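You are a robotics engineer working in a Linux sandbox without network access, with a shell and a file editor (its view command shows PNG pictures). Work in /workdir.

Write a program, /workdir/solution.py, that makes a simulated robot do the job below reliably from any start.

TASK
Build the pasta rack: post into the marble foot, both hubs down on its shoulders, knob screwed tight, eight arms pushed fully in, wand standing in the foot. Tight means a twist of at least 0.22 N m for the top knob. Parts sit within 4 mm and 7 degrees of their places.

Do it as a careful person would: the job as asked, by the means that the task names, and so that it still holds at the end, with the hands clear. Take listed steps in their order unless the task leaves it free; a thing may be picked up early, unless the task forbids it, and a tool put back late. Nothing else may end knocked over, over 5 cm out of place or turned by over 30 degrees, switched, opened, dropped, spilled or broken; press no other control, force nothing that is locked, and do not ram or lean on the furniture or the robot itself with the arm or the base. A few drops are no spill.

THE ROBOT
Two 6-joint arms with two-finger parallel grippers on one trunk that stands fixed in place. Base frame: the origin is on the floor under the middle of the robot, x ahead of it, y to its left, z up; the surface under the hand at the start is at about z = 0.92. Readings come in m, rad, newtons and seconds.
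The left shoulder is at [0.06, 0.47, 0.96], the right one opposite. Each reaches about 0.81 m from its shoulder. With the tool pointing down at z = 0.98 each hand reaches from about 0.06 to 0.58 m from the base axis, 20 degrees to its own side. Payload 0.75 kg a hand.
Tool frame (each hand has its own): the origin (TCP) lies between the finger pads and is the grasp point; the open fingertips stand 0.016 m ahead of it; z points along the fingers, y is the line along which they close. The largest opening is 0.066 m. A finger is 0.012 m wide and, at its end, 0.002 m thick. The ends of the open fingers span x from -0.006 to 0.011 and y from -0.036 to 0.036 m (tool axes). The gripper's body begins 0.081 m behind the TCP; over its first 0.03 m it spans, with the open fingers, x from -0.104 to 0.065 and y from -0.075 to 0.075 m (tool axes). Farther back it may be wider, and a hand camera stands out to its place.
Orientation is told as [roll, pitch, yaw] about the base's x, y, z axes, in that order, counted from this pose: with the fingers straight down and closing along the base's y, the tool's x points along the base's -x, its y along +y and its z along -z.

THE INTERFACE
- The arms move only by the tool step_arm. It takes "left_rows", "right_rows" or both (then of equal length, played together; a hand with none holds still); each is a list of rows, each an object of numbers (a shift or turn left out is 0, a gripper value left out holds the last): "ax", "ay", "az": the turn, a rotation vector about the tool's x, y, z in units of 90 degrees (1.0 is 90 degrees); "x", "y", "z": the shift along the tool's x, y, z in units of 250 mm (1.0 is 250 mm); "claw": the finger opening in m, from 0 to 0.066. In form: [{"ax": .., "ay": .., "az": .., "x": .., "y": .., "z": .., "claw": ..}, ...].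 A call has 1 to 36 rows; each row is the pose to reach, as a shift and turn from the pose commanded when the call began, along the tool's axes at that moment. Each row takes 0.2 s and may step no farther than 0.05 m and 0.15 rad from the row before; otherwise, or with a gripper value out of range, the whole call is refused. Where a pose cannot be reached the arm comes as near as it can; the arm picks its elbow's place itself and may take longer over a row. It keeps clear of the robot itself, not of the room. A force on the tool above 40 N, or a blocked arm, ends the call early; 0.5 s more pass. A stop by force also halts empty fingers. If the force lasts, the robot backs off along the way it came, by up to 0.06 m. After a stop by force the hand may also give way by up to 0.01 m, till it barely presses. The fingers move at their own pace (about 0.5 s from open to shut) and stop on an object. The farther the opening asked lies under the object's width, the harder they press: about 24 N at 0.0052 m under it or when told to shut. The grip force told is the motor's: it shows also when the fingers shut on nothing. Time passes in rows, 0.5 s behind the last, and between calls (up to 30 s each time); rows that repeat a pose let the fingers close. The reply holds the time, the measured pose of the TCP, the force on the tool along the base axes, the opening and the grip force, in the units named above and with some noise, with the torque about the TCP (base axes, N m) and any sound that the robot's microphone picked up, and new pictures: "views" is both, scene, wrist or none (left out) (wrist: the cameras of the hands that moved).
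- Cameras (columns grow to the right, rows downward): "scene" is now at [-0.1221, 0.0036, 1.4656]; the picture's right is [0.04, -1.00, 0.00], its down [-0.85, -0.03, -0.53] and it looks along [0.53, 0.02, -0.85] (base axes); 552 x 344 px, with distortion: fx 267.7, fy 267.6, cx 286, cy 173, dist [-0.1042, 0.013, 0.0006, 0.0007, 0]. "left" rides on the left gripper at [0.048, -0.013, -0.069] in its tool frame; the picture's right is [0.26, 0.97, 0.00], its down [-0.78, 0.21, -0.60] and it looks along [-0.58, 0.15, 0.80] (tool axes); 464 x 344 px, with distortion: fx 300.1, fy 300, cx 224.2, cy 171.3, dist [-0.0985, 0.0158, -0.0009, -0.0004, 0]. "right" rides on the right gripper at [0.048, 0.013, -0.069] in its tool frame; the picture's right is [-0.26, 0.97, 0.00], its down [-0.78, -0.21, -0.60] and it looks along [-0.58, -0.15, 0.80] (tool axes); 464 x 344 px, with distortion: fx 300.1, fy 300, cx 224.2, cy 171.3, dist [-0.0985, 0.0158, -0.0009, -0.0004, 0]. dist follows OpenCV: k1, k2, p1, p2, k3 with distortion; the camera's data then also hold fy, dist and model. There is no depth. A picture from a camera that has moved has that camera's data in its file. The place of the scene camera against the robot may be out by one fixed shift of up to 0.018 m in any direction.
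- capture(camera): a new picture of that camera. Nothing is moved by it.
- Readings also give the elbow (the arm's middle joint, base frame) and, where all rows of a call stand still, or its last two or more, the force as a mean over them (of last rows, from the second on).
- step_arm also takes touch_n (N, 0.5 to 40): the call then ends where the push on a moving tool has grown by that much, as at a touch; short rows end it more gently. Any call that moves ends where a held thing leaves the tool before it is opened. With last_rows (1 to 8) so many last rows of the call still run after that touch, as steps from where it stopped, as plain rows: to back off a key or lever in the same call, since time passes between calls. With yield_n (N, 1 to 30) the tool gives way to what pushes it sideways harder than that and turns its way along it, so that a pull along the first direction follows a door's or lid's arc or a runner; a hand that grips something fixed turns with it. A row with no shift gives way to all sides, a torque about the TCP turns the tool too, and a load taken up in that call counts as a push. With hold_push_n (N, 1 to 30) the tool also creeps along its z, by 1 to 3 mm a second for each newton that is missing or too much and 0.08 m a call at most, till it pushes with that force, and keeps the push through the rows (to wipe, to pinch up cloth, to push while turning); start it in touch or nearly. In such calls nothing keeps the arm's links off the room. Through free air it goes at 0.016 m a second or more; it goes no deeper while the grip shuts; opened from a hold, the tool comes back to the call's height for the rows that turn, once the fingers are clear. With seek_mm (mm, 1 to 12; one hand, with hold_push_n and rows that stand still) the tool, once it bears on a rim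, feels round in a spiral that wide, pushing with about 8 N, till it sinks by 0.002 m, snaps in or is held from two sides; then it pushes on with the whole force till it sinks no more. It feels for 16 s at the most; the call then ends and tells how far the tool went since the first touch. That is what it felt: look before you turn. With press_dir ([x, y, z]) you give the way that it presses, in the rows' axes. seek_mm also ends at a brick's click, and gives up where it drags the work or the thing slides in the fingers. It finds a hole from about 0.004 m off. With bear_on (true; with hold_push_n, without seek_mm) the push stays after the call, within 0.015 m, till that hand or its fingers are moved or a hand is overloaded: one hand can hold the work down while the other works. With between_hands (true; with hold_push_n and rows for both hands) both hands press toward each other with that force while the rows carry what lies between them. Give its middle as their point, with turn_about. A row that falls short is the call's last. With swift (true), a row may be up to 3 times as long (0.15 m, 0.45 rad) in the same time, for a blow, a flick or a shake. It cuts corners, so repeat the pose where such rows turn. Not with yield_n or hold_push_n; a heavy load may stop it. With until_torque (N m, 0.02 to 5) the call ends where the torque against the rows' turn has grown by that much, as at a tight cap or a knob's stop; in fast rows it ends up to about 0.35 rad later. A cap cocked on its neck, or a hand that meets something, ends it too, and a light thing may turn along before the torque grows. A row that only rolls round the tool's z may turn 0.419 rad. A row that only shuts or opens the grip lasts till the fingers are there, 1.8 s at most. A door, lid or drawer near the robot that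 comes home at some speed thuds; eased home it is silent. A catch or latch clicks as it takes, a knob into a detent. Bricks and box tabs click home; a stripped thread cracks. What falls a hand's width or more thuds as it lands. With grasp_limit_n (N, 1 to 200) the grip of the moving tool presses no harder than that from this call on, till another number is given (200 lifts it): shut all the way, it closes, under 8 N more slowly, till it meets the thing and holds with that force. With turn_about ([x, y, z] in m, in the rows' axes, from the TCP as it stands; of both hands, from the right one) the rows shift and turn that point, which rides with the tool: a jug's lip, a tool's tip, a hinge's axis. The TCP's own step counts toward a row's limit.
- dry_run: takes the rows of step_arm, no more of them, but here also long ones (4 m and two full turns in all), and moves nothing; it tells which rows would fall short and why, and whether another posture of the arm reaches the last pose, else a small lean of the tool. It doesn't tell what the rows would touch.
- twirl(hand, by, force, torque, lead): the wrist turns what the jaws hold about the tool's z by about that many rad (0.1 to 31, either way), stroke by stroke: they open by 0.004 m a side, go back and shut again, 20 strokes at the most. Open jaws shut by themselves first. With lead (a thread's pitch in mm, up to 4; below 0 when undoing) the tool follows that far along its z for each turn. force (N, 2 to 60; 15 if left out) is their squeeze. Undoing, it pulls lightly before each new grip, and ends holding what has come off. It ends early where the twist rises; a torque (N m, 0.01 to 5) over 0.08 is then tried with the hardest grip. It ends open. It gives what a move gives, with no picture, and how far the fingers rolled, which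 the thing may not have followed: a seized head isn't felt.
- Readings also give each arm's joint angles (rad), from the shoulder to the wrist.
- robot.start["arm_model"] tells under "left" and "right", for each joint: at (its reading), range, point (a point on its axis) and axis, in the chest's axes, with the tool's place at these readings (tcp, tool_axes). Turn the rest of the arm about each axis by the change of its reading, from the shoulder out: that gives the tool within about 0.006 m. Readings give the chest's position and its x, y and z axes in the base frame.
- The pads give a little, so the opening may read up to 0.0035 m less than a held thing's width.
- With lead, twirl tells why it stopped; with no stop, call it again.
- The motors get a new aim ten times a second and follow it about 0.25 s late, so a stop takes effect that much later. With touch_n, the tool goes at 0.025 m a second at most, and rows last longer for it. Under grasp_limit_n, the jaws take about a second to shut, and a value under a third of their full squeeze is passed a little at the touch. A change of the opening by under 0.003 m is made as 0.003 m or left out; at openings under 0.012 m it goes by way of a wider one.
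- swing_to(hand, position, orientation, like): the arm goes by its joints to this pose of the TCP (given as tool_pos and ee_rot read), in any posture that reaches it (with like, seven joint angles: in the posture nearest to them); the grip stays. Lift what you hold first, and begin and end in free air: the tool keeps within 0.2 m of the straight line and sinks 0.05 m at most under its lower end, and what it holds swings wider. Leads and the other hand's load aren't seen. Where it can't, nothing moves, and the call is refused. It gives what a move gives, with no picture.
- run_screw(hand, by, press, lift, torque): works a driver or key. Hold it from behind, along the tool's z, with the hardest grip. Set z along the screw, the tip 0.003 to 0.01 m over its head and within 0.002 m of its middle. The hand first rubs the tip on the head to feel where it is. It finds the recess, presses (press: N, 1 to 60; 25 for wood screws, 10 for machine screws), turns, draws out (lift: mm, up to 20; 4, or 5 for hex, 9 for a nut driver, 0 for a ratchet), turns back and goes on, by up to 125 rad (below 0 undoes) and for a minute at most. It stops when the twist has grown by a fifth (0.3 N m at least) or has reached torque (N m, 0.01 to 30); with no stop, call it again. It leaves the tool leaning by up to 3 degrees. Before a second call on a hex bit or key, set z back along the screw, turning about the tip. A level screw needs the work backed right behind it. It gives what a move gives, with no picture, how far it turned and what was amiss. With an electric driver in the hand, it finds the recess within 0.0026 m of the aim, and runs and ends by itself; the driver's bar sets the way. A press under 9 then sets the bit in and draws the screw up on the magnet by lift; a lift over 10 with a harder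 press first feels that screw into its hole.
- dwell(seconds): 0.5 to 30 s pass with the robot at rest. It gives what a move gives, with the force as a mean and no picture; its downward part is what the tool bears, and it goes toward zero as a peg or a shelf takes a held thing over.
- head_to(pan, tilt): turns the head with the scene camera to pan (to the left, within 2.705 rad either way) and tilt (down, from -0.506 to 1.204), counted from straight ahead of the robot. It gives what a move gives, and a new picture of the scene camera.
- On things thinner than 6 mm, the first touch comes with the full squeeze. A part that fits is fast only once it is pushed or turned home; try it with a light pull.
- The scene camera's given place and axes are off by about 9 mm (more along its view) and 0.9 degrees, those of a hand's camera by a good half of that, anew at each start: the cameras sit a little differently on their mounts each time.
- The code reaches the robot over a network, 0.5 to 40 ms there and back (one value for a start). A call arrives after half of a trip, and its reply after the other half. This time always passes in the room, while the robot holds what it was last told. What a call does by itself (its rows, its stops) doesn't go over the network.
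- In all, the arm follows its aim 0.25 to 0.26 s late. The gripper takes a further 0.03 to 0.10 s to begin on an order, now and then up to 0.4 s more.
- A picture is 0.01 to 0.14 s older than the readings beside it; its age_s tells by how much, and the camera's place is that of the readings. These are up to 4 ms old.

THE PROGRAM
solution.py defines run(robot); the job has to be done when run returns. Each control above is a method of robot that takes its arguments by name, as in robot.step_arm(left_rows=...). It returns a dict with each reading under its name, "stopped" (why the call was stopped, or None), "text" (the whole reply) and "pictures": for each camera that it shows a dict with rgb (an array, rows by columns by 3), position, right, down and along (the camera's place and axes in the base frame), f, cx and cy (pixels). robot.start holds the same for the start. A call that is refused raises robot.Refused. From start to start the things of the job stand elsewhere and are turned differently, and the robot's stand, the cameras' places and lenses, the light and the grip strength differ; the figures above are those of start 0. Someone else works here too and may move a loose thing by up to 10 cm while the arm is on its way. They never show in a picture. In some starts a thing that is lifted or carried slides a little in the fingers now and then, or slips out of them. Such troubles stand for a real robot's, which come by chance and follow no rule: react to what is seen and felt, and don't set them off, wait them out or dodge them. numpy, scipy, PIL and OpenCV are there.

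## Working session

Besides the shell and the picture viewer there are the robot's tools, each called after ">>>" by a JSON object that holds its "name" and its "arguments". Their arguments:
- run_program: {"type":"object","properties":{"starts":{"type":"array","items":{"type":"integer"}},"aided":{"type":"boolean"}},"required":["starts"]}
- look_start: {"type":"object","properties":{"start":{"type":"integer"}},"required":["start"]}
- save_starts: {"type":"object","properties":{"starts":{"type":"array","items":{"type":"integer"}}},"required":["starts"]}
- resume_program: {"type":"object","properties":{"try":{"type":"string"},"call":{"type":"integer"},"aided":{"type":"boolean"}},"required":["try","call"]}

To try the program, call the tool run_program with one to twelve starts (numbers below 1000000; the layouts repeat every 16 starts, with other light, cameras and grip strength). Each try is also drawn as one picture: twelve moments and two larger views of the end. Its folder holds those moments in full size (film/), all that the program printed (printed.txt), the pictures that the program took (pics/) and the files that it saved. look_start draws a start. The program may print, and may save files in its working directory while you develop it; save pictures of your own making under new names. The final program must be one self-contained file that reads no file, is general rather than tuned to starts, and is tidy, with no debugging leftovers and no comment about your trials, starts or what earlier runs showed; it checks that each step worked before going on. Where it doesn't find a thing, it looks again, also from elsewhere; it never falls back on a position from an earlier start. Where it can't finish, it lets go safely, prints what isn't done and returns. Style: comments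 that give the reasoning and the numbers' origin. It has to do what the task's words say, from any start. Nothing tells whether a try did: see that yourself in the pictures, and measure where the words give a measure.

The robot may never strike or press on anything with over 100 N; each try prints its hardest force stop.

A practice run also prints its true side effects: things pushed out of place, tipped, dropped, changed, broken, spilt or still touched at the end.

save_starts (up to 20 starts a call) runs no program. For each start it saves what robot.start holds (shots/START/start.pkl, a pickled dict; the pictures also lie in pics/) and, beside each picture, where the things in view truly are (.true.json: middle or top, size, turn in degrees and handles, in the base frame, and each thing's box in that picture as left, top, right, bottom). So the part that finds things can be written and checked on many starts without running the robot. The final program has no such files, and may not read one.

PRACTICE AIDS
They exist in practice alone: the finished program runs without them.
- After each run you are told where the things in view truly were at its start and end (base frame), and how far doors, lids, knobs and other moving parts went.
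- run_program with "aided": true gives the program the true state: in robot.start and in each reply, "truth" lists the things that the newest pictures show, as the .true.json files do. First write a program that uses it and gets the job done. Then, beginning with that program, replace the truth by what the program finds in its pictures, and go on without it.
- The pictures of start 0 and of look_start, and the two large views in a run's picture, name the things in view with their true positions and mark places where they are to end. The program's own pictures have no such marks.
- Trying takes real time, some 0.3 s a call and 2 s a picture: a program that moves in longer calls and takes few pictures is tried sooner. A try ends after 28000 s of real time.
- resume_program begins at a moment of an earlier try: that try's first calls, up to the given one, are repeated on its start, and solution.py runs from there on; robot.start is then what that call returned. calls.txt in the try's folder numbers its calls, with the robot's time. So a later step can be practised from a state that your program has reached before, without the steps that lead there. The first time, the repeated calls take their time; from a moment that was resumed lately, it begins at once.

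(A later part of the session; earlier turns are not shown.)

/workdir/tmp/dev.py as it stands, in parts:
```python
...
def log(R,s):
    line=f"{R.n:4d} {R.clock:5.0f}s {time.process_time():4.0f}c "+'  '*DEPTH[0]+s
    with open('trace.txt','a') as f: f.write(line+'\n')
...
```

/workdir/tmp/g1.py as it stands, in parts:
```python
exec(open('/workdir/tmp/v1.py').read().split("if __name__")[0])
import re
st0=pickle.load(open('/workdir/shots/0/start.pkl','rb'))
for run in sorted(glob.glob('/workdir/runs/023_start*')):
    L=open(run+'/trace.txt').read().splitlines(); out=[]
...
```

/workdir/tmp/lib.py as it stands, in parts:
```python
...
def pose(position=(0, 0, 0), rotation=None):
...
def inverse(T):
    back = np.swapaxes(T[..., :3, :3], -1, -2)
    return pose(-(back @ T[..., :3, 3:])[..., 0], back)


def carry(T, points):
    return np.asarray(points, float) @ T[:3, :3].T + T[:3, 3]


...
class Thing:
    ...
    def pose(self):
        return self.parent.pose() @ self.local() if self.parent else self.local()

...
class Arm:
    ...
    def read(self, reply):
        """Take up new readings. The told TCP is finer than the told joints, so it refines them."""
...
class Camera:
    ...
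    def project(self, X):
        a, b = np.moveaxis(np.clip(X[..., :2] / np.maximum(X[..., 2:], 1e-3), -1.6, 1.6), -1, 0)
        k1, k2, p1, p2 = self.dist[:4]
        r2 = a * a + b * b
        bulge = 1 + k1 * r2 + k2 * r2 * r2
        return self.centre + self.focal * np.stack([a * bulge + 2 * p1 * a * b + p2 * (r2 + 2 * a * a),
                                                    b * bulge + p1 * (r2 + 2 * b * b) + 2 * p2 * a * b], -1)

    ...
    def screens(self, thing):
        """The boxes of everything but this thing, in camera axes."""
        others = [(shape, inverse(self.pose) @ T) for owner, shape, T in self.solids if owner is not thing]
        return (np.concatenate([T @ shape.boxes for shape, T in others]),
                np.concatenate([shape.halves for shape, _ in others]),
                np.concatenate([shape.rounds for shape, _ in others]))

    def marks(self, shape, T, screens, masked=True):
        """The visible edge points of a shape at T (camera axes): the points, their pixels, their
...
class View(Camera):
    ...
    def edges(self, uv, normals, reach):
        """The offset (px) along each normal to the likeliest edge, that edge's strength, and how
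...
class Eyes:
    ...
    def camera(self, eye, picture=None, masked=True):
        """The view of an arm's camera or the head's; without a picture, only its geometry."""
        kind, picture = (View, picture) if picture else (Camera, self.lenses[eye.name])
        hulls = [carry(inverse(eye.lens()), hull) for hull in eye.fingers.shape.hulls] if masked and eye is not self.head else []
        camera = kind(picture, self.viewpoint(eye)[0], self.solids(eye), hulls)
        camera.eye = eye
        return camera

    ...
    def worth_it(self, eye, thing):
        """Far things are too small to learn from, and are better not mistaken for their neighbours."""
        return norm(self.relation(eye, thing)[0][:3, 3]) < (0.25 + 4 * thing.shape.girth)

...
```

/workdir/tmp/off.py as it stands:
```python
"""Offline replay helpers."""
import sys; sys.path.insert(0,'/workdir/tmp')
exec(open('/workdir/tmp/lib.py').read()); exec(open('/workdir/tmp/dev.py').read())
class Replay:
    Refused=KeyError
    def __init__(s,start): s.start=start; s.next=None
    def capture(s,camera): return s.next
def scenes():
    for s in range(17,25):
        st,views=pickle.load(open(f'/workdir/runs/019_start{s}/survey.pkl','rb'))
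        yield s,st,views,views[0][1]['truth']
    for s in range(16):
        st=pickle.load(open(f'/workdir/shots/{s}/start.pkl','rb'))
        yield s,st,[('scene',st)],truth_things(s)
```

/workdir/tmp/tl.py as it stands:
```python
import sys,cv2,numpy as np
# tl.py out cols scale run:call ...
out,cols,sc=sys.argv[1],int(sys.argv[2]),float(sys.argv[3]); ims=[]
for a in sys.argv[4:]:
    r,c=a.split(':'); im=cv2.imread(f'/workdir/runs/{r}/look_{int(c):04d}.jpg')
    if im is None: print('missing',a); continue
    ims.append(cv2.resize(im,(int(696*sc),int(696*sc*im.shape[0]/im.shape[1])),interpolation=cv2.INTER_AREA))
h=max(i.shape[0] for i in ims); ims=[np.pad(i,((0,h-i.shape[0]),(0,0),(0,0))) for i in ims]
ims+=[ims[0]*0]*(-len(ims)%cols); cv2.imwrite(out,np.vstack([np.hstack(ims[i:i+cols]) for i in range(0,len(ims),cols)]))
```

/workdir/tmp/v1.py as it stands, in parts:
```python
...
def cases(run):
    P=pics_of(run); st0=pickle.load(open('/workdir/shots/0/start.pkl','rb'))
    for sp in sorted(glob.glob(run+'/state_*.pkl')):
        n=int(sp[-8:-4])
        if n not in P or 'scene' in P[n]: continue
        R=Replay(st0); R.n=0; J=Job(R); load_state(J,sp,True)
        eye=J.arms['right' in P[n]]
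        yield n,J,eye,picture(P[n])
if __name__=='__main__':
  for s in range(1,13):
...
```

```bash
cd /workdir && sed -n '/^def rod_shape/,/^def rest_shape/p' src/b_shapes.py; sed -n '1,100p' src/b_shapes.py; python3 tmp/tl.py tmp/a.png 3 0.66 023_start9:1226 023_start9:1228 023_start9:1262 023_start9:1265 023_start9:1280 023_start9:1284 023_start33:1187 023_start33:1190 023_start33:1215
```

```text
def rod_shape():
    shape = Shape(11).drum(5.5, -ROD / 2, ROD / 2)
    return shape.lathe([(4.05, -ROD / 2), (5.5, 2 - ROD / 2), (5.5, ROD / 2 - 2), (4.05, ROD / 2)], 9, 12)


def wand_shape():
    """About its middle, the head at +z."""
    shape = Shape(10).drum(5, -WAND / 2, 55).drum(7, 55, WAND / 2)
    return shape.lathe([(3.3, -WAND / 2), (5.05, -80.5), (5.05, 52.3), (7.1, 56.8), (7.1, 78.6), (4.4, WAND / 2)], 9, 12)


def knob_shape():
    shape = Shape(30).drum(12, 0, 6).drum(9, 6, 18).drum(17, 18, KNOB_TOP)
    return shape.lathe([(11.9, 0), (11.9, 2.7), (9, 8.3), (9.1, 15), (15.8, 21.1), (17, 31.9), (12, 38.4)], 3, 24)


def rest_shape():
# ---------------------------------------------------------------------------------------------
# Shapes. All sizes are in mm here and were measured in close pictures of the parts.
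# ---------------------------------------------------------------------------------------------

class Shape:
    """Edges for the cameras to look for, and boxes for what it hides or may bump into."""

    def __init__(self, girth=1000):
        self.girth = girth * MM          # its smallest width, by which a camera tells its distance
        self.points, self.tangents = np.zeros((0, 3)), np.zeros((0, 3))
        self.boxes, self.halves, self.rounds = np.zeros((0, 4, 4)), np.zeros((0, 3)), np.zeros(0, bool)
        self.profile = self.sides = None

    def edge(self, points, tangents):
        self.points = np.vstack([self.points, points * MM])
        self.tangents = np.vstack([self.tangents, np.broadcast_to(unit(tangents), points.shape)])

    def line(self, a, b, count):
        a, b = np.array(a, float), np.array(b, float)
        self.edge(a + (0.05 + 0.9 * (np.arange(count)[:, None] + 0.5) / count) * (b - a), b - a)

    def square(self, width, z, count, yaw=0.0):
        corners = carry(turn('z', yaw), [(x * width / 2, y * width / 2, z) for x, y in CORNERS])
        for i in range(4):
            self.line(corners[i - 1], corners[i], count)

    def ring(self, T, radius, count):
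        around = turn('z', np.arange(count) * 2 * np.pi / count)
        self.edge(carry(T, radius * around[:, :3, 0]), around[:, :3, 1] @ T[:3, :3].T)

    def box(self, low, high, yaw=0.0, round_=False):
        low, high = np.array(low) * MM, np.array(high) * MM
        self.boxes = np.concatenate([self.boxes, [turn('z', yaw) @ pose((low + high) / 2)]])
        self.halves, self.rounds = np.vstack([self.halves, (high - low) / 2]), np.r_[self.rounds, round_]
        return self

    def drum(self, radius, z0, z1):
        return self.box((-radius, -radius, z0), (radius, radius, z1), round_=True)

    def block(self, width, z0, z1, across, along, rims, yaw=0.0):
        for z in rims:
            self.square(width, z, across, yaw)
        for x, y in CORNERS:
            ends = [(x * width / 2, y * width / 2, z) for z in (z0, z1)]
            self.line(*carry(turn('z', yaw), ends), along)
        self.box((-width / 2, -width / 2, z0), (width / 2, width / 2, z1), yaw)

    def lathe(self, profile, spacing, around):
        """A turned shape from (radius, z) corners, of which only the outline is looked for."""
        self.profile, sides = np.array(profile) * MM, []
        for (r0, z0), (r1, z1) in zip(profile, profile[1:]):
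            count = int((z1 - z0) / spacing + 0.4)
            for t in (np.arange(count) + 0.5) / max(count, 1):
                sides.append(((r0 + t * (r1 - r0)) * MM, (z0 + t * (z1 - z0)) * MM, (r1 - r0) / (z1 - z0)))
        self.sides = np.array(sides)
        for radius, z in profile:
            self.ring(pose(z * UP), radius, around)
        return self

    def corners(self, T):
        """Sixteen points round each of its boxes and drums, at the pose T."""
        square = np.repeat(CORNERS, 2, 0)
        rims = np.where(self.rounds[:, None, None], spins(8)[:, :2, 0], square)
        points = np.concatenate([np.insert(rims, 2, z, -1) for z in (-1, 1)], 1) * self.halves[:, None]
        boxes = T @ self.boxes
        return points @ np.swapaxes(boxes[:, :3, :3], 1, 2) + boxes[:, None, :3, 3]

    def outline(self, eye):
        """Points on the edges and their directions, for an eye at this place."""
        if self.profile is None:
            return self.points, self.tangents
        points, tangents = [self.points], [self.tangents]
        r, z, slope = self.sides.T
        graze = (r + slope * (eye[2] - z)) / max(norm(eye[:2]), 1e-6)
        for way in (1, -1):
            a = heading(eye) + way * np.arccos(np.clip(graze, -1, 1))
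            points.append(np.c_[r * np.cos(a), r * np.sin(a), z][abs(graze) < 0.97])
            tangents.append(unit(np.c_[slope * np.cos(a), slope * np.sin(a), np.ones_like(a)])[abs(graze) < 0.97])
        points, tangents = np.vstack(points), np.vstack(tangents)
        # A point is on the outline if the line of sight through it misses the body.
        along = self.profile[:, 0].max() * np.sinh(np.linspace(-3, 3, 25)) / 4
        sight = points[:, None] + along[:, None] * unit(points - eye)[:, None]
        radii, heights = self.profile.T
        depth = np.minimum(np.interp(sight[..., 2], heights, radii) - norm(sight[..., :2]),
                           np.minimum(sight[..., 2] - heights[0], heights[-1] - sight[..., 2]))
        keep = depth.max(1) < 0.1 * MM
        return points[keep], tangents[keep]


CORNERS = ((1, 1), (-1, 1), (-1, -1), (1, -1))
FOOT_TOP, TENON, SHOULDERS, POST_TOP, STUD_TIP = 35, 28, (220, 285), 314, 328
WAND_HOLE = (52, -52)
HUB, HUB_TOP, ROD, WAND, KNOB_TOP = 64, 30, 140, 165, 38
THREAD = 6      # the knob slides down the stud till it is this far over the hub; then the thread begins


def foot_shape():
    shape = Shape(150)
    shape.block(150, 0, FOOT_TOP, 14, 3, (0, FOOT_TOP))
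    shape.square(19, FOOT_TOP, 4)
```

View /workdir/tmp/a.png

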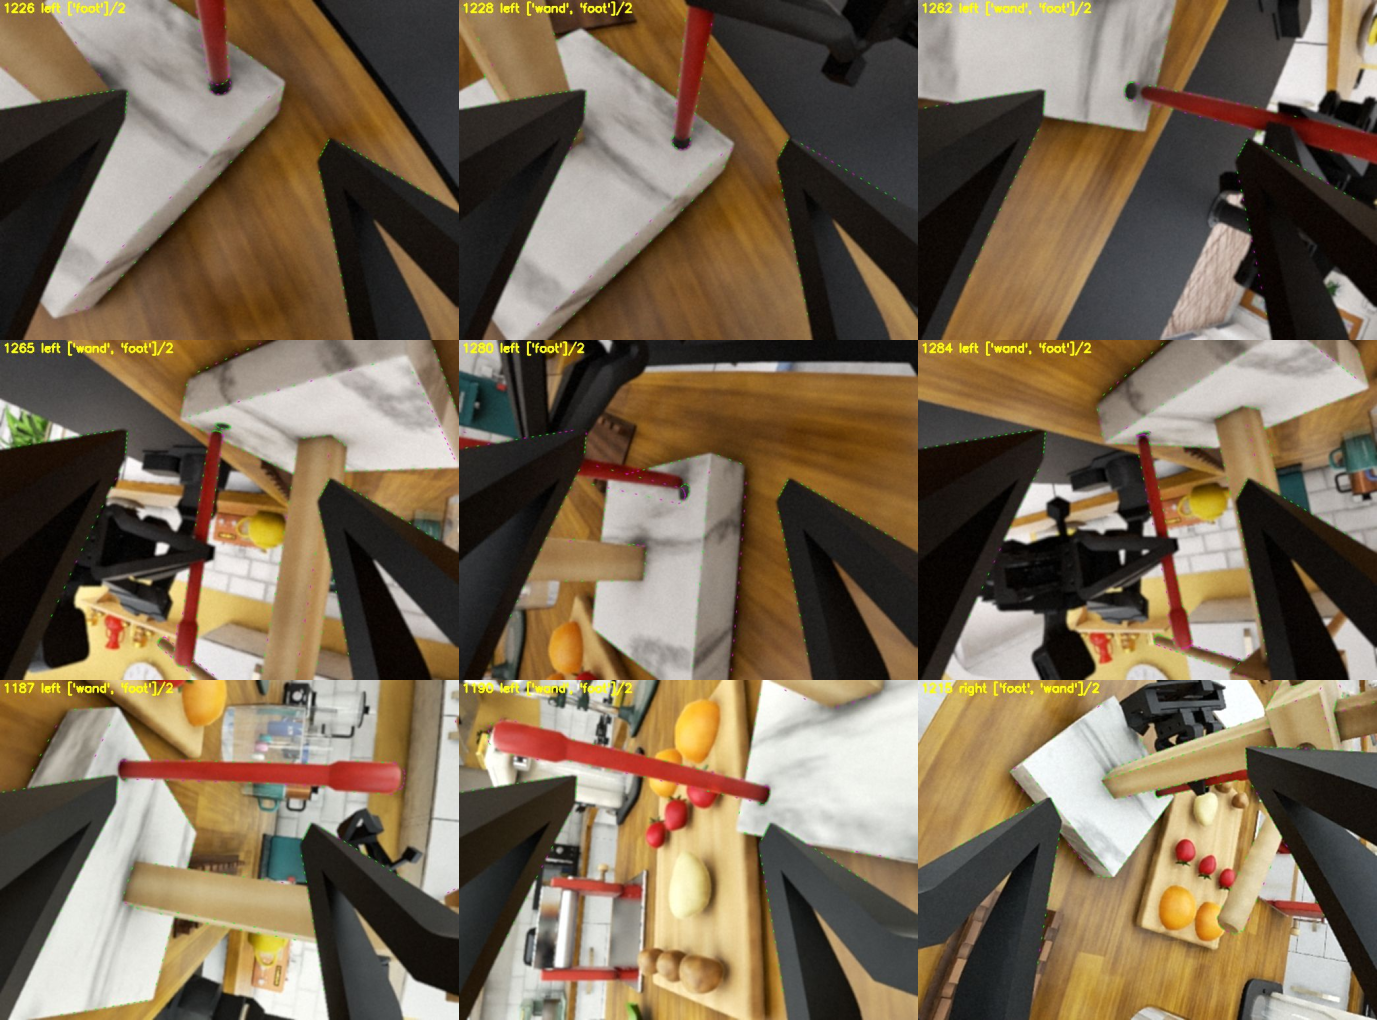

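```bash
cd /workdir && python3 - <<'EOF'
import cv2,numpy as np
def crop(r,n,x0,y0,x1,y1,s,rot=False):
    im=cv2.imread(f'runs/{r}/look_{n:04d}.jpg'); k=696/459
    c=im[int(y0*k):int(y1*k),int(x0*k):int(x1*k)]
    if rot: c=np.rot90(c).copy()
    c=cv2.resize(c,None,fx=s,fy=s,interpolation=cv2.INTER_CUBIC); return np.pad(c,((0,2),(0,1400-c.shape[1]),(0,0)))
ims=[crop('023_start33',1187,105,65,410,125,3),crop('023_start33',1190,20,30,325,130,3),crop('023_start9',1265,170,70,240,338,3,True),crop('023_start9',1284,205,80,290,325,3,True)]
cv2.imwrite('tmp/a.png',np.vstack(ims))
EOF
```

```text
(no output)
```

View /workdir/tmp/a.png

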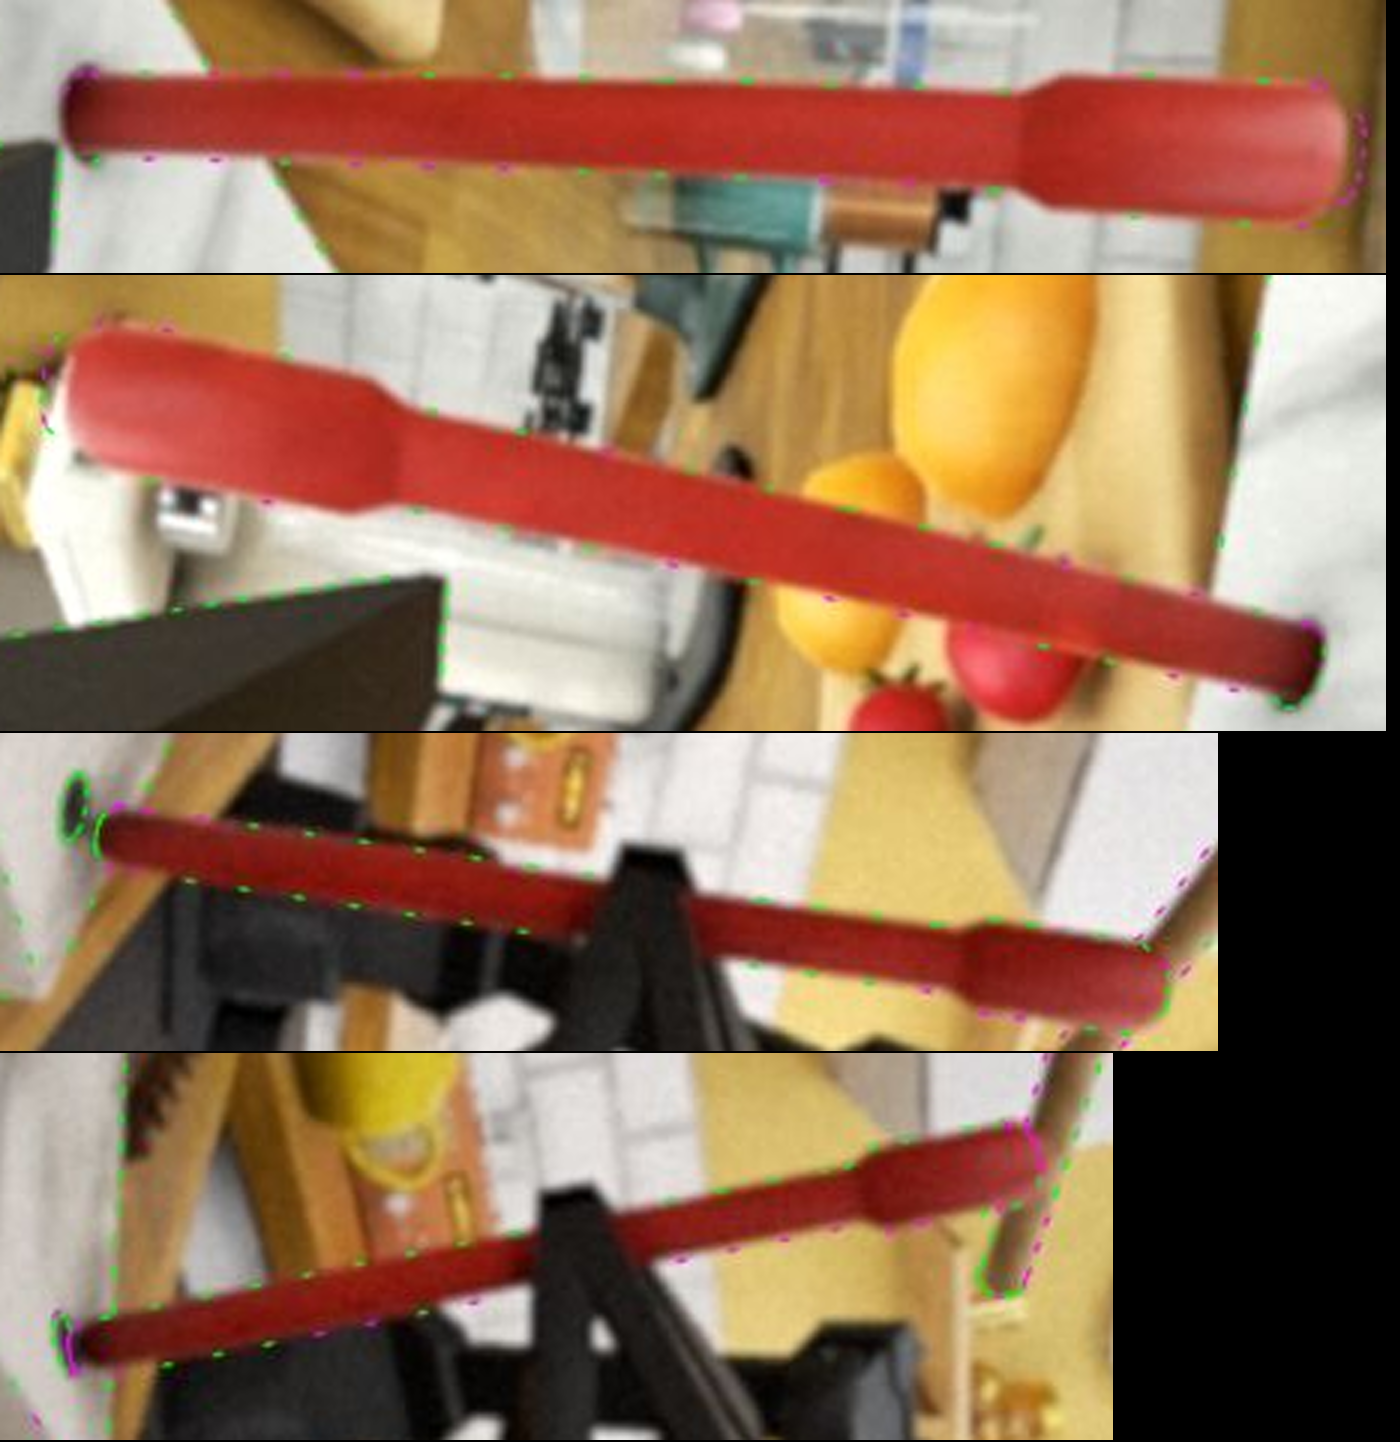

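```bash
cd /workdir && cat > tmp/w1.py <<'EOF'
exec(open('/workdir/tmp/v1.py').read().split("if __name__")[0])
for run in sorted(glob.glob('/workdir/runs/023_start*')):
    acc={}
    for n,J,eye,pic in cases(run):
        E=J.eyes; v=E.camera(eye,pic)
        for th in J.kit.rods+[J.kit.wand]:
            if not th.seat or not E.worth_it(eye,th): continue
            T=inverse(v.pose)@th.pose(); P,uv,nn,mv=v.marks(th.shape,T,v.screens(th))
            k=(abs(P[:,2])<0.05)
            if k.sum()<10: continue
            P,uv,nn,mv=P[k],uv[k],nn[k],mv[k]
            out=np.sign(((uv-v.project(carry(T,P*[0,0,1])))*nn).sum(1)); nn=nn*out[:,None]; mv=mv*out[:,None]
            off,g,cl=v.edges(uv,nn,3)
            ok=(cl>0.7)&(g>10)
            if min((ok&(out>0)).sum(),(ok&(out<0)).sum())<4: continue
            gr=v.image.mean(2); a,b=[cv2.remap(gr,(uv+s*3*nn)[None].astype(np.float32),None,cv2.INTER_LINEAR)[0] for s in(1,-1)]
            sw=(np.median(off[ok&(out>0)])+np.median(off[ok&(out<0)]))/2
            acc.setdefault((eye.name[0],th.name[:3]),[]).append((sw,np.mean(np.log((a+8)/(b+8))[ok]),T[2,3]))
    print(run[-7:],' | '.join(f'{k[0]} {k[1]} n{len(x)} sw {np.median(np.array(x)[:,0]):+.2f} c{np.median(np.array(x)[:,1]):+.1f} d{np.median(np.array(x)[:,2]):.2f}' for k,x in sorted(acc.items())))
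EOF
python3 tmp/w1.py
```

```text
start10 
start12 
start13 
start14 
start15 
start16 
_start2 
start33 
start35 
start37 
start39 
_start9 
```

```bash
cd /workdir && ls runs/023_start9/state_* | tr '\n' ' ' | sed 's/runs.023_start9.state_//g'; grep -n capture runs/023_start9/calls.txt | sed -n '165,185p' | awk '{print $1}' | cut -d: -f2 | tr '\n' ' '; grep -n -A3 "sits rod 8" runs/023_start9/trace.txt | head -6 | cut -c1-150;  sed -n '/^def fingers_shape/,$p' src/b_shapes.py | head -40
```

```text
0034.pkl 0077.pkl 0195.pkl 0209.pkl 0309.pkl 0684.pkl 0759.pkl 0824.pkl 0889.pkl 0943.pkl 1010.pkl 1078.pkl 1134.pkl 1194.pkl 1332.pkl 1378.pkl 1496.pkl 1573.pkl 1579.pkl 1588.pkl 1602.pkl 1608.pkl 1627.pkl 1633.pkl 1639.pkl 1645.pkl 1148 1150 1152 1154 1156 1158 1163 1165 1167 1169 1171 1179 1184 1190 1192 1196 1198 1210 1212 1214 1216 626:1192  2056s  154c   sits rod 8 -> True [ 2.3 -0.5  0.6  0.3  2.3  0. ]
627-1194  2059s  154c fit wand @foot:177
628-1194  2059s  155c     take wand <right w10 g34 s2.6>
629-1198  2068s  155c       look right [wand] 9 -> [wand] 
--
810:1465  2584s  222c   sits rod 8 -> True [ 3.5 -2.7  1.   2.9  3.5 -0. ]
def fingers_shape(width):
    """Both fingers at this opening (m), in tool axes. The lines are their outlines in their own
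    camera, and the hulls what they cover there."""
    shape = Shape()
    shape.hulls = []
    for way in (1, -1):
        def place(*points):
            return (np.array(points) + (0, width / MM / 2, 0)) * (1, way, 1)
        shape.line(*place((8.74, 2.10, 15), (15.91, 17.03, -20)), 14)
        shape.line(*place((9, -0.09, 15.34), (0.5, -0.09, 15.34)), 5)
        shape.line(*place((-1.09, -0.18, 15), (-19.11, 4.85, -35)), 14)
        for x0, x1, thick, z0, z1 in ((-6, 11, 5, 8, 16), (-8, 13, 10, -4, 8), (-14, 17, 17, -20, -4),
                                      (-21, 25, 28, -45, -20), (-21, 32, 36, -81, -45)):
            shape.box(*np.sort(place((x0, 0, z0), (x1, thick, z1)), 0))
        shape.hulls += [MM * place((10.5, -1, 16), (10.5, 2, 16), (-1, -1, 16), (-1, 2, 16),
                                   (25, -1, -45), (25, 21, -45), (-21, -1, -55), (-10, 21, -55)),
                        MM * place(*[(x, y, z) for x, z in ((25, -43), (32, -52), (25, -70), (0, -70)) for y in (-1, 34)])]
    return shape


# The arm's links, each in its own frame. The gripper's body is as the task tells it.
UPPER_ARM = Shape().box((-40, -50, 0), (75, 50, 345))
FOREARM = Shape().box((-40, -50, -35), (40, 50, 325))
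GRIPPER = Shape().box((-40, -75, -115), (40, 75, -81)).box((-104, -35, -140), (0, 35, -81))
GRIPPER.box((0, -35, -125), (65, 35, -69)).box((-45, -50, -225), (45, 50, -115))
```

```bash
cd /workdir && df -h /workdir | tail -1; du -sh runs; python3 - <<'EOF'
s=open('/workdir/tmp/v1.py').read()
s=s.replace("        n=int(sp[-8:-4])\n","        n=int(sp[-8:-4]); n-=2*(n not in P)\n")
open('/workdir/tmp/v1.py','w').write(s)
EOF
python3 tmp/w1.py
```

```text
/dev/vda        252G  4.7G   77G   6% /
2.9G	runs
start10 l rod n14 sw +0.06 c-0.5 d0.23 | r rod n15 sw +0.08 c-0.1 d0.22 | r wan n1 sw -0.59 c+0.6 d0.16
start12 l rod n5 sw +0.15 c-0.3 d0.19 | l wan n1 sw -0.20 c+0.4 d0.17 | r rod n11 sw +0.03 c-0.0 d0.22
start13 l rod n8 sw +0.15 c-0.1 d0.21 | r rod n13 sw -0.05 c-0.2 d0.23 | r wan n1 sw -0.58 c+0.7 d0.16
start14 l rod n5 sw +0.16 c-0.3 d0.15 | r rod n14 sw +0.08 c-0.0 d0.20 | r wan n1 sw -0.39 c+0.8 d0.15
start15 l rod n7 sw +0.01 c-0.4 d0.18 | r rod n22 sw +0.07 c-0.0 d0.23 | r wan n1 sw -0.03 c+0.6 d0.18
start16 l rod n32 sw -0.02 c+0.2 d0.20 | l wan n1 sw +0.26 c-0.3 d0.24 | r rod n18 sw -0.04 c+0.1 d0.20
_start2 l rod n11 sw +0.01 c-0.6 d0.22 | r rod n32 sw -0.05 c-0.0 d0.23 | r wan n1 sw -0.47 c+0.9 d0.19
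start33 l rod n7 sw +0.09 c-0.4 d0.18 | r rod n7 sw +0.10 c-0.1 d0.19
start35 l rod n10 sw +0.10 c-0.4 d0.17 | r rod n11 sw +0.09 c-0.0 d0.20
start37 l rod n9 sw +0.04 c-0.5 d0.18 | l wan n1 sw -0.32 c+0.5 d0.15 | r rod n17 sw -0.03 c+0.2 d0.23
start39 l rod n4 sw -0.01 c+0.1 d0.18 | l wan n1 sw -0.40 c+0.8 d0.19 | r rod n10 sw -0.37 c+0.1 d0.19
_start9 l rod n29 sw -0.17 c+0.2 d0.20 | l wan n2 sw -0.61 c+0.4 d0.20 | r rod n18 sw -0.03 c+0.1 d0.24
```

```bash
cd /workdir && python3 - <<'EOF'
import json
for l in open('runs/023_start35/truth.jsonl'):
    n,ts=json.loads(l)
    if n in (1066,1072,1081,1084,1089,1092,1098,1104,1111,1124,1133,1138,1152,1161): print(n,[(t[1],t[2],t[3]) for t in ts if t[0]=='rack arm' and (t[1][2]<1.15 or n in(1066,1124))][:9])
EOF
sed -n '/push_again wand/,$p' runs/023_start33/trace.txt | grep -v -E ' look ' | cut -c1-170 | sed -E 's/ +[0-9]+s +[0-9]+c +/ /' | sed -n 12,22p; for s in 13 12; do echo == $s; grep -n -B6 -A9 -E "PRINT Setback: the (left|right) arm was stopped: (stopped in row 1|out of)" runs/023_start$s/trace.txt | grep -v '!!' | cut -c1-200| sed -E 's/ +[0-9]+s +[0-9]+c +/ /'; done
```

```text
1066 [([0.481, -0.01, 1.159], 1.0, 75), ([0.391, 0.07, 1.159], -85.0, 165), ([0.46, -0.067, 1.224], -42.0, 15), ([0.337, 0.043, 1.224], -43.0, 45), ([0.404, -0.095, 1.159], 94.0, 129), ([0.316, -0.018, 1.159], -176.0, 138), ([0.382, -0.369, 0.941], 14.0, 15)]
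1072 [([0.382, -0.369, 0.941], 14.0, 15)]
1081 [([0.327, 0.006, 1.049], 128.0, 117)]
1084 [([0.328, 0.007, 1.05], 128.0, 117)]
1089 [([0.268, 0.005, 1.044], 144.0, 93)]
1092 [([0.266, 0.003, 1.041], 144.0, 92)]
1098 [([0.31, 0.106, 1.072], 53.0, 73)]
1104 [([0.313, -0.14, 1.066], 49.0, 124)]
1111 [([0.257, -0.005, 1.089], 120.0, 59)]
1124 [([0.454, 0.05, 1.223], 48.0, 105), ([0.387, 0.07, 1.159], -82.0, 165), ([0.46, -0.067, 1.224], -42.0, 15), ([0.337, 0.043, 1.224], -43.0, 45), ([0.405, -0.095, 1.159], 94.0, 135), ([0.316, -0.019, 1.158], -176.0, 135), ([0.367, -0.137, 0.945], 123.0, 157)]
1133 [([0.367, -0.137, 0.945], 123.0, 157)]
1138 [([0.367, -0.137, 0.945], 123.0, 157)]
1152 [([0.377, -0.132, 0.939], 19.0, 160)]
1161 [([0.377, -0.132, 0.939], 19.0, 160)]
1213 creep 0 5.0m -> False err [-0.6 -1.6  5.7 -0.7  0.4 -0.3] F[ 2. -1. 10.]
1215 fingers:0.84/66/0 foot:0.80/47/2 wand:0.82/13/1 | foot off [-2  2  0] | wand off [-2  1  2]
1215 height_in_picture  -> 6.5m err [ 0.1 -2.2  6.5 -1.1  1.   0.4] F[ 1.  1. 15.]
1217 fingers:0.89/66/0 foot:0.79/48/0 wand:0.83/12/1 K1(pale hub) | foot off [-2  3  0] | wand off [-1  1  2]
1217 height_in_picture  -> 7.1m err [-0.7 -2.4  7.2 -1.7  0.6 -0.1] F[-2.  4. 17.]
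1219 fingers:0.88/66/0 foot:0.77/47/1 wand:0.82/13/3 | foot off [-2  2  0] | wand off [-1  1  2]
1219 height_in_picture  -> 7.9m err [-0.8 -2.8  8.  -2.2  1.2  0.1] F[-3.  4. 18.]
1219 push_home !! the wand stops 8 mm short
1220 push_again !! the wand stops 8 mm short
1220 fit !! the wand stops 8 mm short
1220 PRINT Setback: the wand stops 8 mm short.
== 13
159- 253 grasp left dark hub <left w64 g1 s1.6> -> None w63.3 f33
160- 254 hand_over dark hub [ 1.24  0.25  1.1  -0.46  1.47  2.02] <right w30 g2 s2.2>
161- 255 REPLY clock: 443.4 | left_tool_pos: [0.4701, 0.1769, 1.005] | left_ee_rot: [0.084, 0.038, -1.75] | left_wrist_force: [2.7, -1.9, 0.7] | left_moment: [0.02, 0.08, 0.03] | le
165: 255 PRINT Setback: the left arm was stopped: stopped in row 1 (left hand): the held thing left the tool; the commanded pose is now the measured one.
166- 263 find scene dark hub True -> True [0.45 0.15 0.94] z[0. 0. 1.] | dark hub off [-4 -2  0]
167- 266 find left dark hub True -> True [0.45 0.15 0.94] z[0. 0. 1.] | dark hub off [-6 -1  0]
168- 266 fit dark hub @post:-13
169- 266 take dark hub <left w64 g0 s1.8>
170- 271 look left [dark hub] 9 -> [dark hub] 
171- 271 fingers:0.94/66/0 dark hub:0.69/68/14 dark hub*3:0.69/68/5 dark hub*9:0.70/68/4 | dark hub off [-4  0  0]
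172- 273 look left [dark hub] 9 -> [dark hub] 
173- 273 fingers:0.95/66/2 dark hub:0.68/67/2 dark hub*3:0.69/67/1 dark hub*9:0.69/67/1 | dark hub off [-4 -1  0]
174- 284 grasp left dark hub <left w64 g0 s1.8> -> None w63.3 f32
== 12
257- 372 fingers:0.90/65/0 knob:0.79/60/1 post:0.84/18/0 | knob off [-7 -1  1] | post off [-7 -1  0]
258- 372 watch right knob post [ 0.46 -0.03  1.27] 0.7m -> [knob post] 1.18
259- 372 sits knob -> True [ 0.  -0.2  0.5 -1.2  0.2  0. ]
260- 372 tighten 
263: 373 PRINT Setback: the right arm was stopped: out of reach.
264- 376 fit knob @post:-59
265- 379 look right [knob post] 3 -> [knob] 
266- 379 fingers:0.93/65/0 knob:0.70/55/0 knob*3:0.70/55/0 | knob off [-7 -1  1] | post off [-7 -1  0]
267- 381 look right [knob post] 9 -> [knob] 
268- 381 fingers:0.91/65/0 knob:0.68/45/1 knob*3:0.71/45/0 knob*9:0.69/45/0 | knob off [-7 -1  1] | post off [-7 -1  0]
269- 383 look right [knob post] 9 -> [knob] 
270- 383 fingers:0.85/65/0 knob:0.71/48/1 knob*3:0.72/47/1 knob*9:0.71/46/0 | knob off [-7 -1  1] | post off [-7 -1  0]
271- 385 look right [knob post] 9 -> [knob] 
272- 385 fingers:0.89/65/0 knob:0.75/50/2 knob*3:0.74/49/1 knob*9:0.74/49/0 | knob off [-7 -1  1] | post off [-7 -1  0]
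--
363- 758 fingers:0.91/65/0 rod 2:0.98/42/2 | rod 2 off [-7 -3  0]
364- 762 grasp right rod 2 <right w10 g49 s2.5> -> None w7.1 f27
365- 763 hand_over rod 2 [ 0.96  0.18  1.93 -0.38 -0.49 -0.18] <left w10 g17 s2.6>
369: 764 PRINT Setback: the right arm was stopped: out of reach.
370- 767 fit rod 2 @pale hub:82
371- 767 hand_over rod 2 [ 1.02  0.01  1.42  0.11  1.02 -1.97] <left w10 g39 s2.9>
372- 769 look right [rod 2] 9 -> [] 
373- 769 fingers:0.51/66/2 | rod 2 off [-7 -1 -1]
374- 771 look left [rod 2] 9 -> [rod 2] 
375- 771 fingers:0.72/66/2 rod 2:0.84/14/3 | rod 2 off [-7 -1  0]
376- 774 grasp left rod 2 <left w10 g39 s2.9> -> None w9.0 f27
377- 776 fetch rod 2 @pale hub:82 -> <left w9 g0 s2.6> 
378- 776 stage 
```

```bash
cd /workdir && cat src/k_screwing.py; for s in 2 9 10 13 35; do echo == $s; grep -B5 -A14 -m1 -E "PRINT Setback: the (foot|dark hub|pale hub) is not" runs/023_start$s/trace.txt | grep -v '!!' | cut -c1-170| sed -E 's/ +[0-9]+s +[0-9]+c +/ /' | head -12; done
```

```text
# ---------------------------------------------------------------------------------------------
# Screwing the knob on. No hand reaches over the post's top, so it is turned from the side, in
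# strokes: the hand swings round the post, opens and swings back.
# ---------------------------------------------------------------------------------------------

class Screwing:
    STEP = 4 * DEG
    PITCH = 1 * MM
    # The task asks for 0.22 N m. The twist is read to some 0.05 N m; the pads slip at about 0.35.
    ASKED, TIGHT = 0.22, 0.35
    GRIPS = grips(32, 48, [((0, 0, 27), 4, slanted(a), (0, 1, 0), 0) for a in (50, 60, 70, 80)])

    def __init__(self, hands):
        self.hands, self.motion, self.knob = hands, hands.motion, hands.kit.knob
        self.height = min(self.knob.offset()[2], 0)
        arcs = [(arm, grip, *self.arc(arm, grip)) for arm in hands.arms for grip in self.GRIPS.poses]
        self.arm, self.grip, self.angles, self.postures = max(arcs, key=lambda arc: len(arc[2]) * (1 + hands.whim * hands.random.normal()))
        if len(self.angles) < 6:
            raise Stuck('neither hand can swing round the knob')

    def axis(self):
        return self.knob.seat.parent.pose() @ self.knob.seat.local

    def tool(self, angles, press=0.0):
        return self.axis() @ pose((self.height - press) * UP) @ turn('z', angles) @ self.grip

    def arc(self, arm, grip):
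        """The longest clockwise swing with this grip: the angles, and the postures along it."""
        angles = -np.arange(0, 2 * np.pi, self.STEP)
        space = self.hands.space(arm, self.GRIPS.opening, (), without=[self.knob], alone=True)
        tools = self.axis() @ turn('z', angles) @ grip
        q = np.array([arm.solve(shifted(tools, height * UP)) for height in (-(THREAD + 2) * MM, 2 * MM)])
        fine = (arm.ease(q) > 0.08).all(0)
        fine[fine] = space.gaps(q[0][fine], fine=3) > 0.012
        best = [], []
        for first, wrist in zip(*np.nonzero(fine & (arm.ease(arm.solve(tools @ BACK)) > 0))):
            order = (first + np.arange(30)) % len(angles)
            steady = fine[order, wrist] & (abs(np.diff(q[0, order, wrist], axis=0, prepend=q[0, order[:1], wrist])).max(1) < 0.25)
            count = np.append(steady, False).argmin()
            if count > len(best[0]):
                best = angles[first] - self.STEP * np.arange(count), q[0, order[:count], wrist]
        return best

    def swing(self, angles, press=0.0, **options):
        path = [self.arm.q]
        for T in self.tool(angles, press):
            path.append(self.hands.posture(self.arm, T, path[-1]))
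        self.motion.follow(self.arm, path[1:], **options)

    def swing_back(self, index):
        self.swing(np.append(self.angles[index:0:-2], self.angles[0]), hold=1)
        self.motion.settle(self.arm, self.tool(self.angles[0]), 1.2 * MM, tries=3)

    def idle_twists(self):
        """What the joints' friction makes the twist read at each angle, with the fingers open."""
        twists = [0.0]
        for k in range(1, len(self.angles)):
            self.swing(self.angles[k:k + 1], learn=0)
            twists.append(self.arm.moment[2])
        self.swing_back(len(self.angles) - 1)
        return twists

    def stroke(self, idle):
        """Gives the most twist that was felt, and the angle at which the knob held firm (or None)."""
        arm, index, twists = self.arm, 0, [0.0]
        self.motion.fingers(arm, 0.0, 4)
        width, firm = arm.width, False
        if abs(width + 1.5 * MM - self.GRIPS.width) > 3 * MM:
            raise Stuck(f'the fingers shut to {width / MM:.0f} mm, not on the knob')
        while index < len(self.angles) - 1 and not firm:
            ahead = self.angles[index + 1:][:4 if twists[-1] < 0.15 else 1]
            self.swing(ahead, 1.5 * MM, learn=0)
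            index += len(ahead)
            twists.append(arm.moment[2] - idle[index])
            # A knob that holds against the pads rolls out between them, so the grip narrows.
            firm = twists[-1] > self.TIGHT or arm.width < width - 1.5 * MM
        self.motion.fingers(arm, self.GRIPS.opening)
        self.height = max(self.height - self.PITCH * index * self.STEP / (2 * np.pi), -THREAD * MM)
        self.swing_back(index)
        return max(twists), index * self.STEP if firm else None

    def tighten(self):
        """Turn till the knob holds firm in two strokes running, the second time at once."""
        hands, arm = self.hands, self.arm
        hands.make_room(arm, self.postures, self.GRIPS.opening)
        hands.go(arm, hands.posture(arm, self.tool(self.angles[0]) @ BACK, self.postures[0]), self.GRIPS.opening)
        hands.sighted(arm, self.knob)
        arm.opening = self.GRIPS.opening
        self.motion.glide(arm, self.tool(self.angles[0]))
        self.swing_back(0)
        idle, felt = self.idle_twists(), []
        for _ in range(int(1.5 * THREAD * MM / self.PITCH * 2 * np.pi / np.ptp(self.angles)) + 4):
            twist, firm = self.stroke(idle)
            felt = felt + [twist] if firm else []
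            if len(felt) > 1 and firm < 45 * DEG and max(felt) > self.ASKED + 0.05:
                hands.let_go(arm)
                return max(felt)
        hands.let_go(arm)
        raise Stuck('the knob does not come tight')
== 2
  10 look left [foot] 0 -> [foot] 
  10 fingers:0.91/66/6 foot:0.80/94/3 | foot off [2 3 0]
  13 look left [foot] 0 -> [] 
  13 fingers:0.95/66/0 foot:0.89/83/29 K2(dark hub) | foot off [3 0 0]
  13 PRINT Setback: the foot is not where it was.
  19 find scene foot False -> True [ 0.43 -0.01  0.92] z[-0. -0.  1.] | foot off [ 5 18  0]
  19 calibrate left
  21 look left [foot] 0 -> [foot] 
  21 fingers:0.84/66/6 foot:0.77/106/3 | foot off [1 6 0]
  24 look left [foot] 0 -> [foot] 
  24 fingers:0.86/66/0 foot:0.83/99/6 | foot off [3 0 0]
  26 look left [pale hub] 0 -> [pale hub] 
== 9
 201 look left [dark hub] 9 -> [] 
 201 fingers:0.97/66/0 dark hub:0.18/69/0 dark hub*3:0.23/65/3 dark hub*9:0.23/71/1 | dark hub off [ 48 -45   0]
 201 PRINT Setback: the dark hub is not where it was.
 203 backed off left gap 1
 207 find scene dark hub True -> True [0.34 0.24 0.94] z[0. 0. 1.] | dark hub off [10 -1  0]
 209 find left dark hub True -> True [0.34 0.24 0.94] z[-0. -0.  1.] | dark hub off [9 0 0]
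 209 fit dark hub @post:-97
 209 take dark hub <left w64 g0 s1.8>
 213 look left [dark hub] 9 -> [dark hub] 
 213 fingers:0.98/66/0 dark hub:0.70/69/1 dark hub*3:0.70/69/1 dark hub*9:0.70/69/1 | dark hub off [9 0 0]
 215 look left [dark hub] 9 -> [dark hub] 
 215 fingers:0.98/66/0 dark hub:0.66/70/1 dark hub*3:0.66/70/0 dark hub*9:0.66/70/0 | dark hub off [9 0 0]
== 10
 204 look left [dark hub] 9 -> [] 
 204 fingers:0.91/63/0 dark hub:0.14/69/0 dark hub*3:0.20/70/2 dark hub*9:0.20/70/0 | dark hub off [ 50 -29   0]
 204 PRINT Setback: the dark hub is not where it was.
 209 find scene dark hub True -> True [0.37 0.21 0.94] z[ 0. -0.  1.] | dark hub off [1 2 0]
 212 find left dark hub True -> True [0.37 0.21 0.94] z[ 0. -0.  1.] | dark hub off [2 1 0]
 212 fit dark hub @post:28
 212 take dark hub <left w64 g8 s1.9>
 217 look left [dark hub] 9 -> [dark hub] 
 217 fingers:0.98/63/0 dark hub:0.74/49/1 dark hub*3:0.75/49/1 dark hub*9:0.75/49/1 | dark hub off [1 1 0]
 219 look left [dark hub] 9 -> [dark hub] 
 219 fingers:0.98/63/0 dark hub:0.76/57/3 | dark hub off [1 1 0]
 228 grasp left dark hub <left w64 g8 s1.9> -> None w63.4 f33
== 13
  93 look left [pale hub] 9 -> [] 
  93 fingers:0.94/66/0 pale hub:0.13/37/0 pale hub*3:0.27/36/4 pale hub*9:0.31/46/5 | pale hub off [50 26  0]
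  93 PRINT Setback: the pale hub is not where it was.
  98 find scene pale hub True -> True [0.4  0.3  0.94] z[0. 0. 1.] | pale hub off [-3 -1  0]
 101 find left pale hub True -> True [0.4  0.3  0.94] z[ 0. -0.  1.] | pale hub off [-3  0  0]
 101 fit pale hub @post:79
 101 take pale hub <left w64 g1 s2.0>
 106 look left [pale hub] 9 -> [pale hub] 
 106 fingers:0.96/66/0 pale hub:0.97/37/1 | pale hub off [-3  0  0]
 108 look left [pale hub] 9 -> [pale hub] 
 108 fingers:0.94/66/0 pale hub:0.97/35/1 | pale hub off [-3  0  0]
 116 REPLY clock: 258.2 | left_tool_pos: [0.3891, 0.2908, 0.9681] | left_ee_rot: [0.049, 0.106, -2.576] | left_wrist_force: [-0.4, -0.6, 4.4] | left_mo
== 35
 185 look left [dark hub] 9 -> [] 
 185 fingers:0.96/65/0 dark hub:0.20/37/0 dark hub*3:0.25/37/0 dark hub*9:0.29/39/3 | dark hub off [ 54 -27   0]
 185 PRINT Setback: the dark hub is not where it was.
 190 find scene dark hub True -> True [0.41 0.2  0.94] z[0. 0. 1.] | dark hub off [-1  3  0]
 193 find left dark hub True -> True [0.41 0.2  0.94] z[ 0. -0.  1.] | dark hub off [0 2 0]
 193 fit dark hub @post:-49
 193 take dark hub <left w64 g0 s1.7>
 198 look left [dark hub] 9 -> [dark hub] 
 198 fingers:0.98/65/0 dark hub:0.71/70/1 dark hub*3:0.72/70/1 dark hub*9:0.71/70/1 | dark hub off [0 2 0]
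 200 look left [dark hub] 9 -> [dark hub] 
 200 fingers:0.98/65/0 dark hub:0.73/70/1 dark hub*3:0.73/70/0 dark hub*9:0.74/70/0 | dark hub off [0 2 0]
 204 grasp left dark hub <left w64 g0 s1.7> -> None w63.5 f32
```

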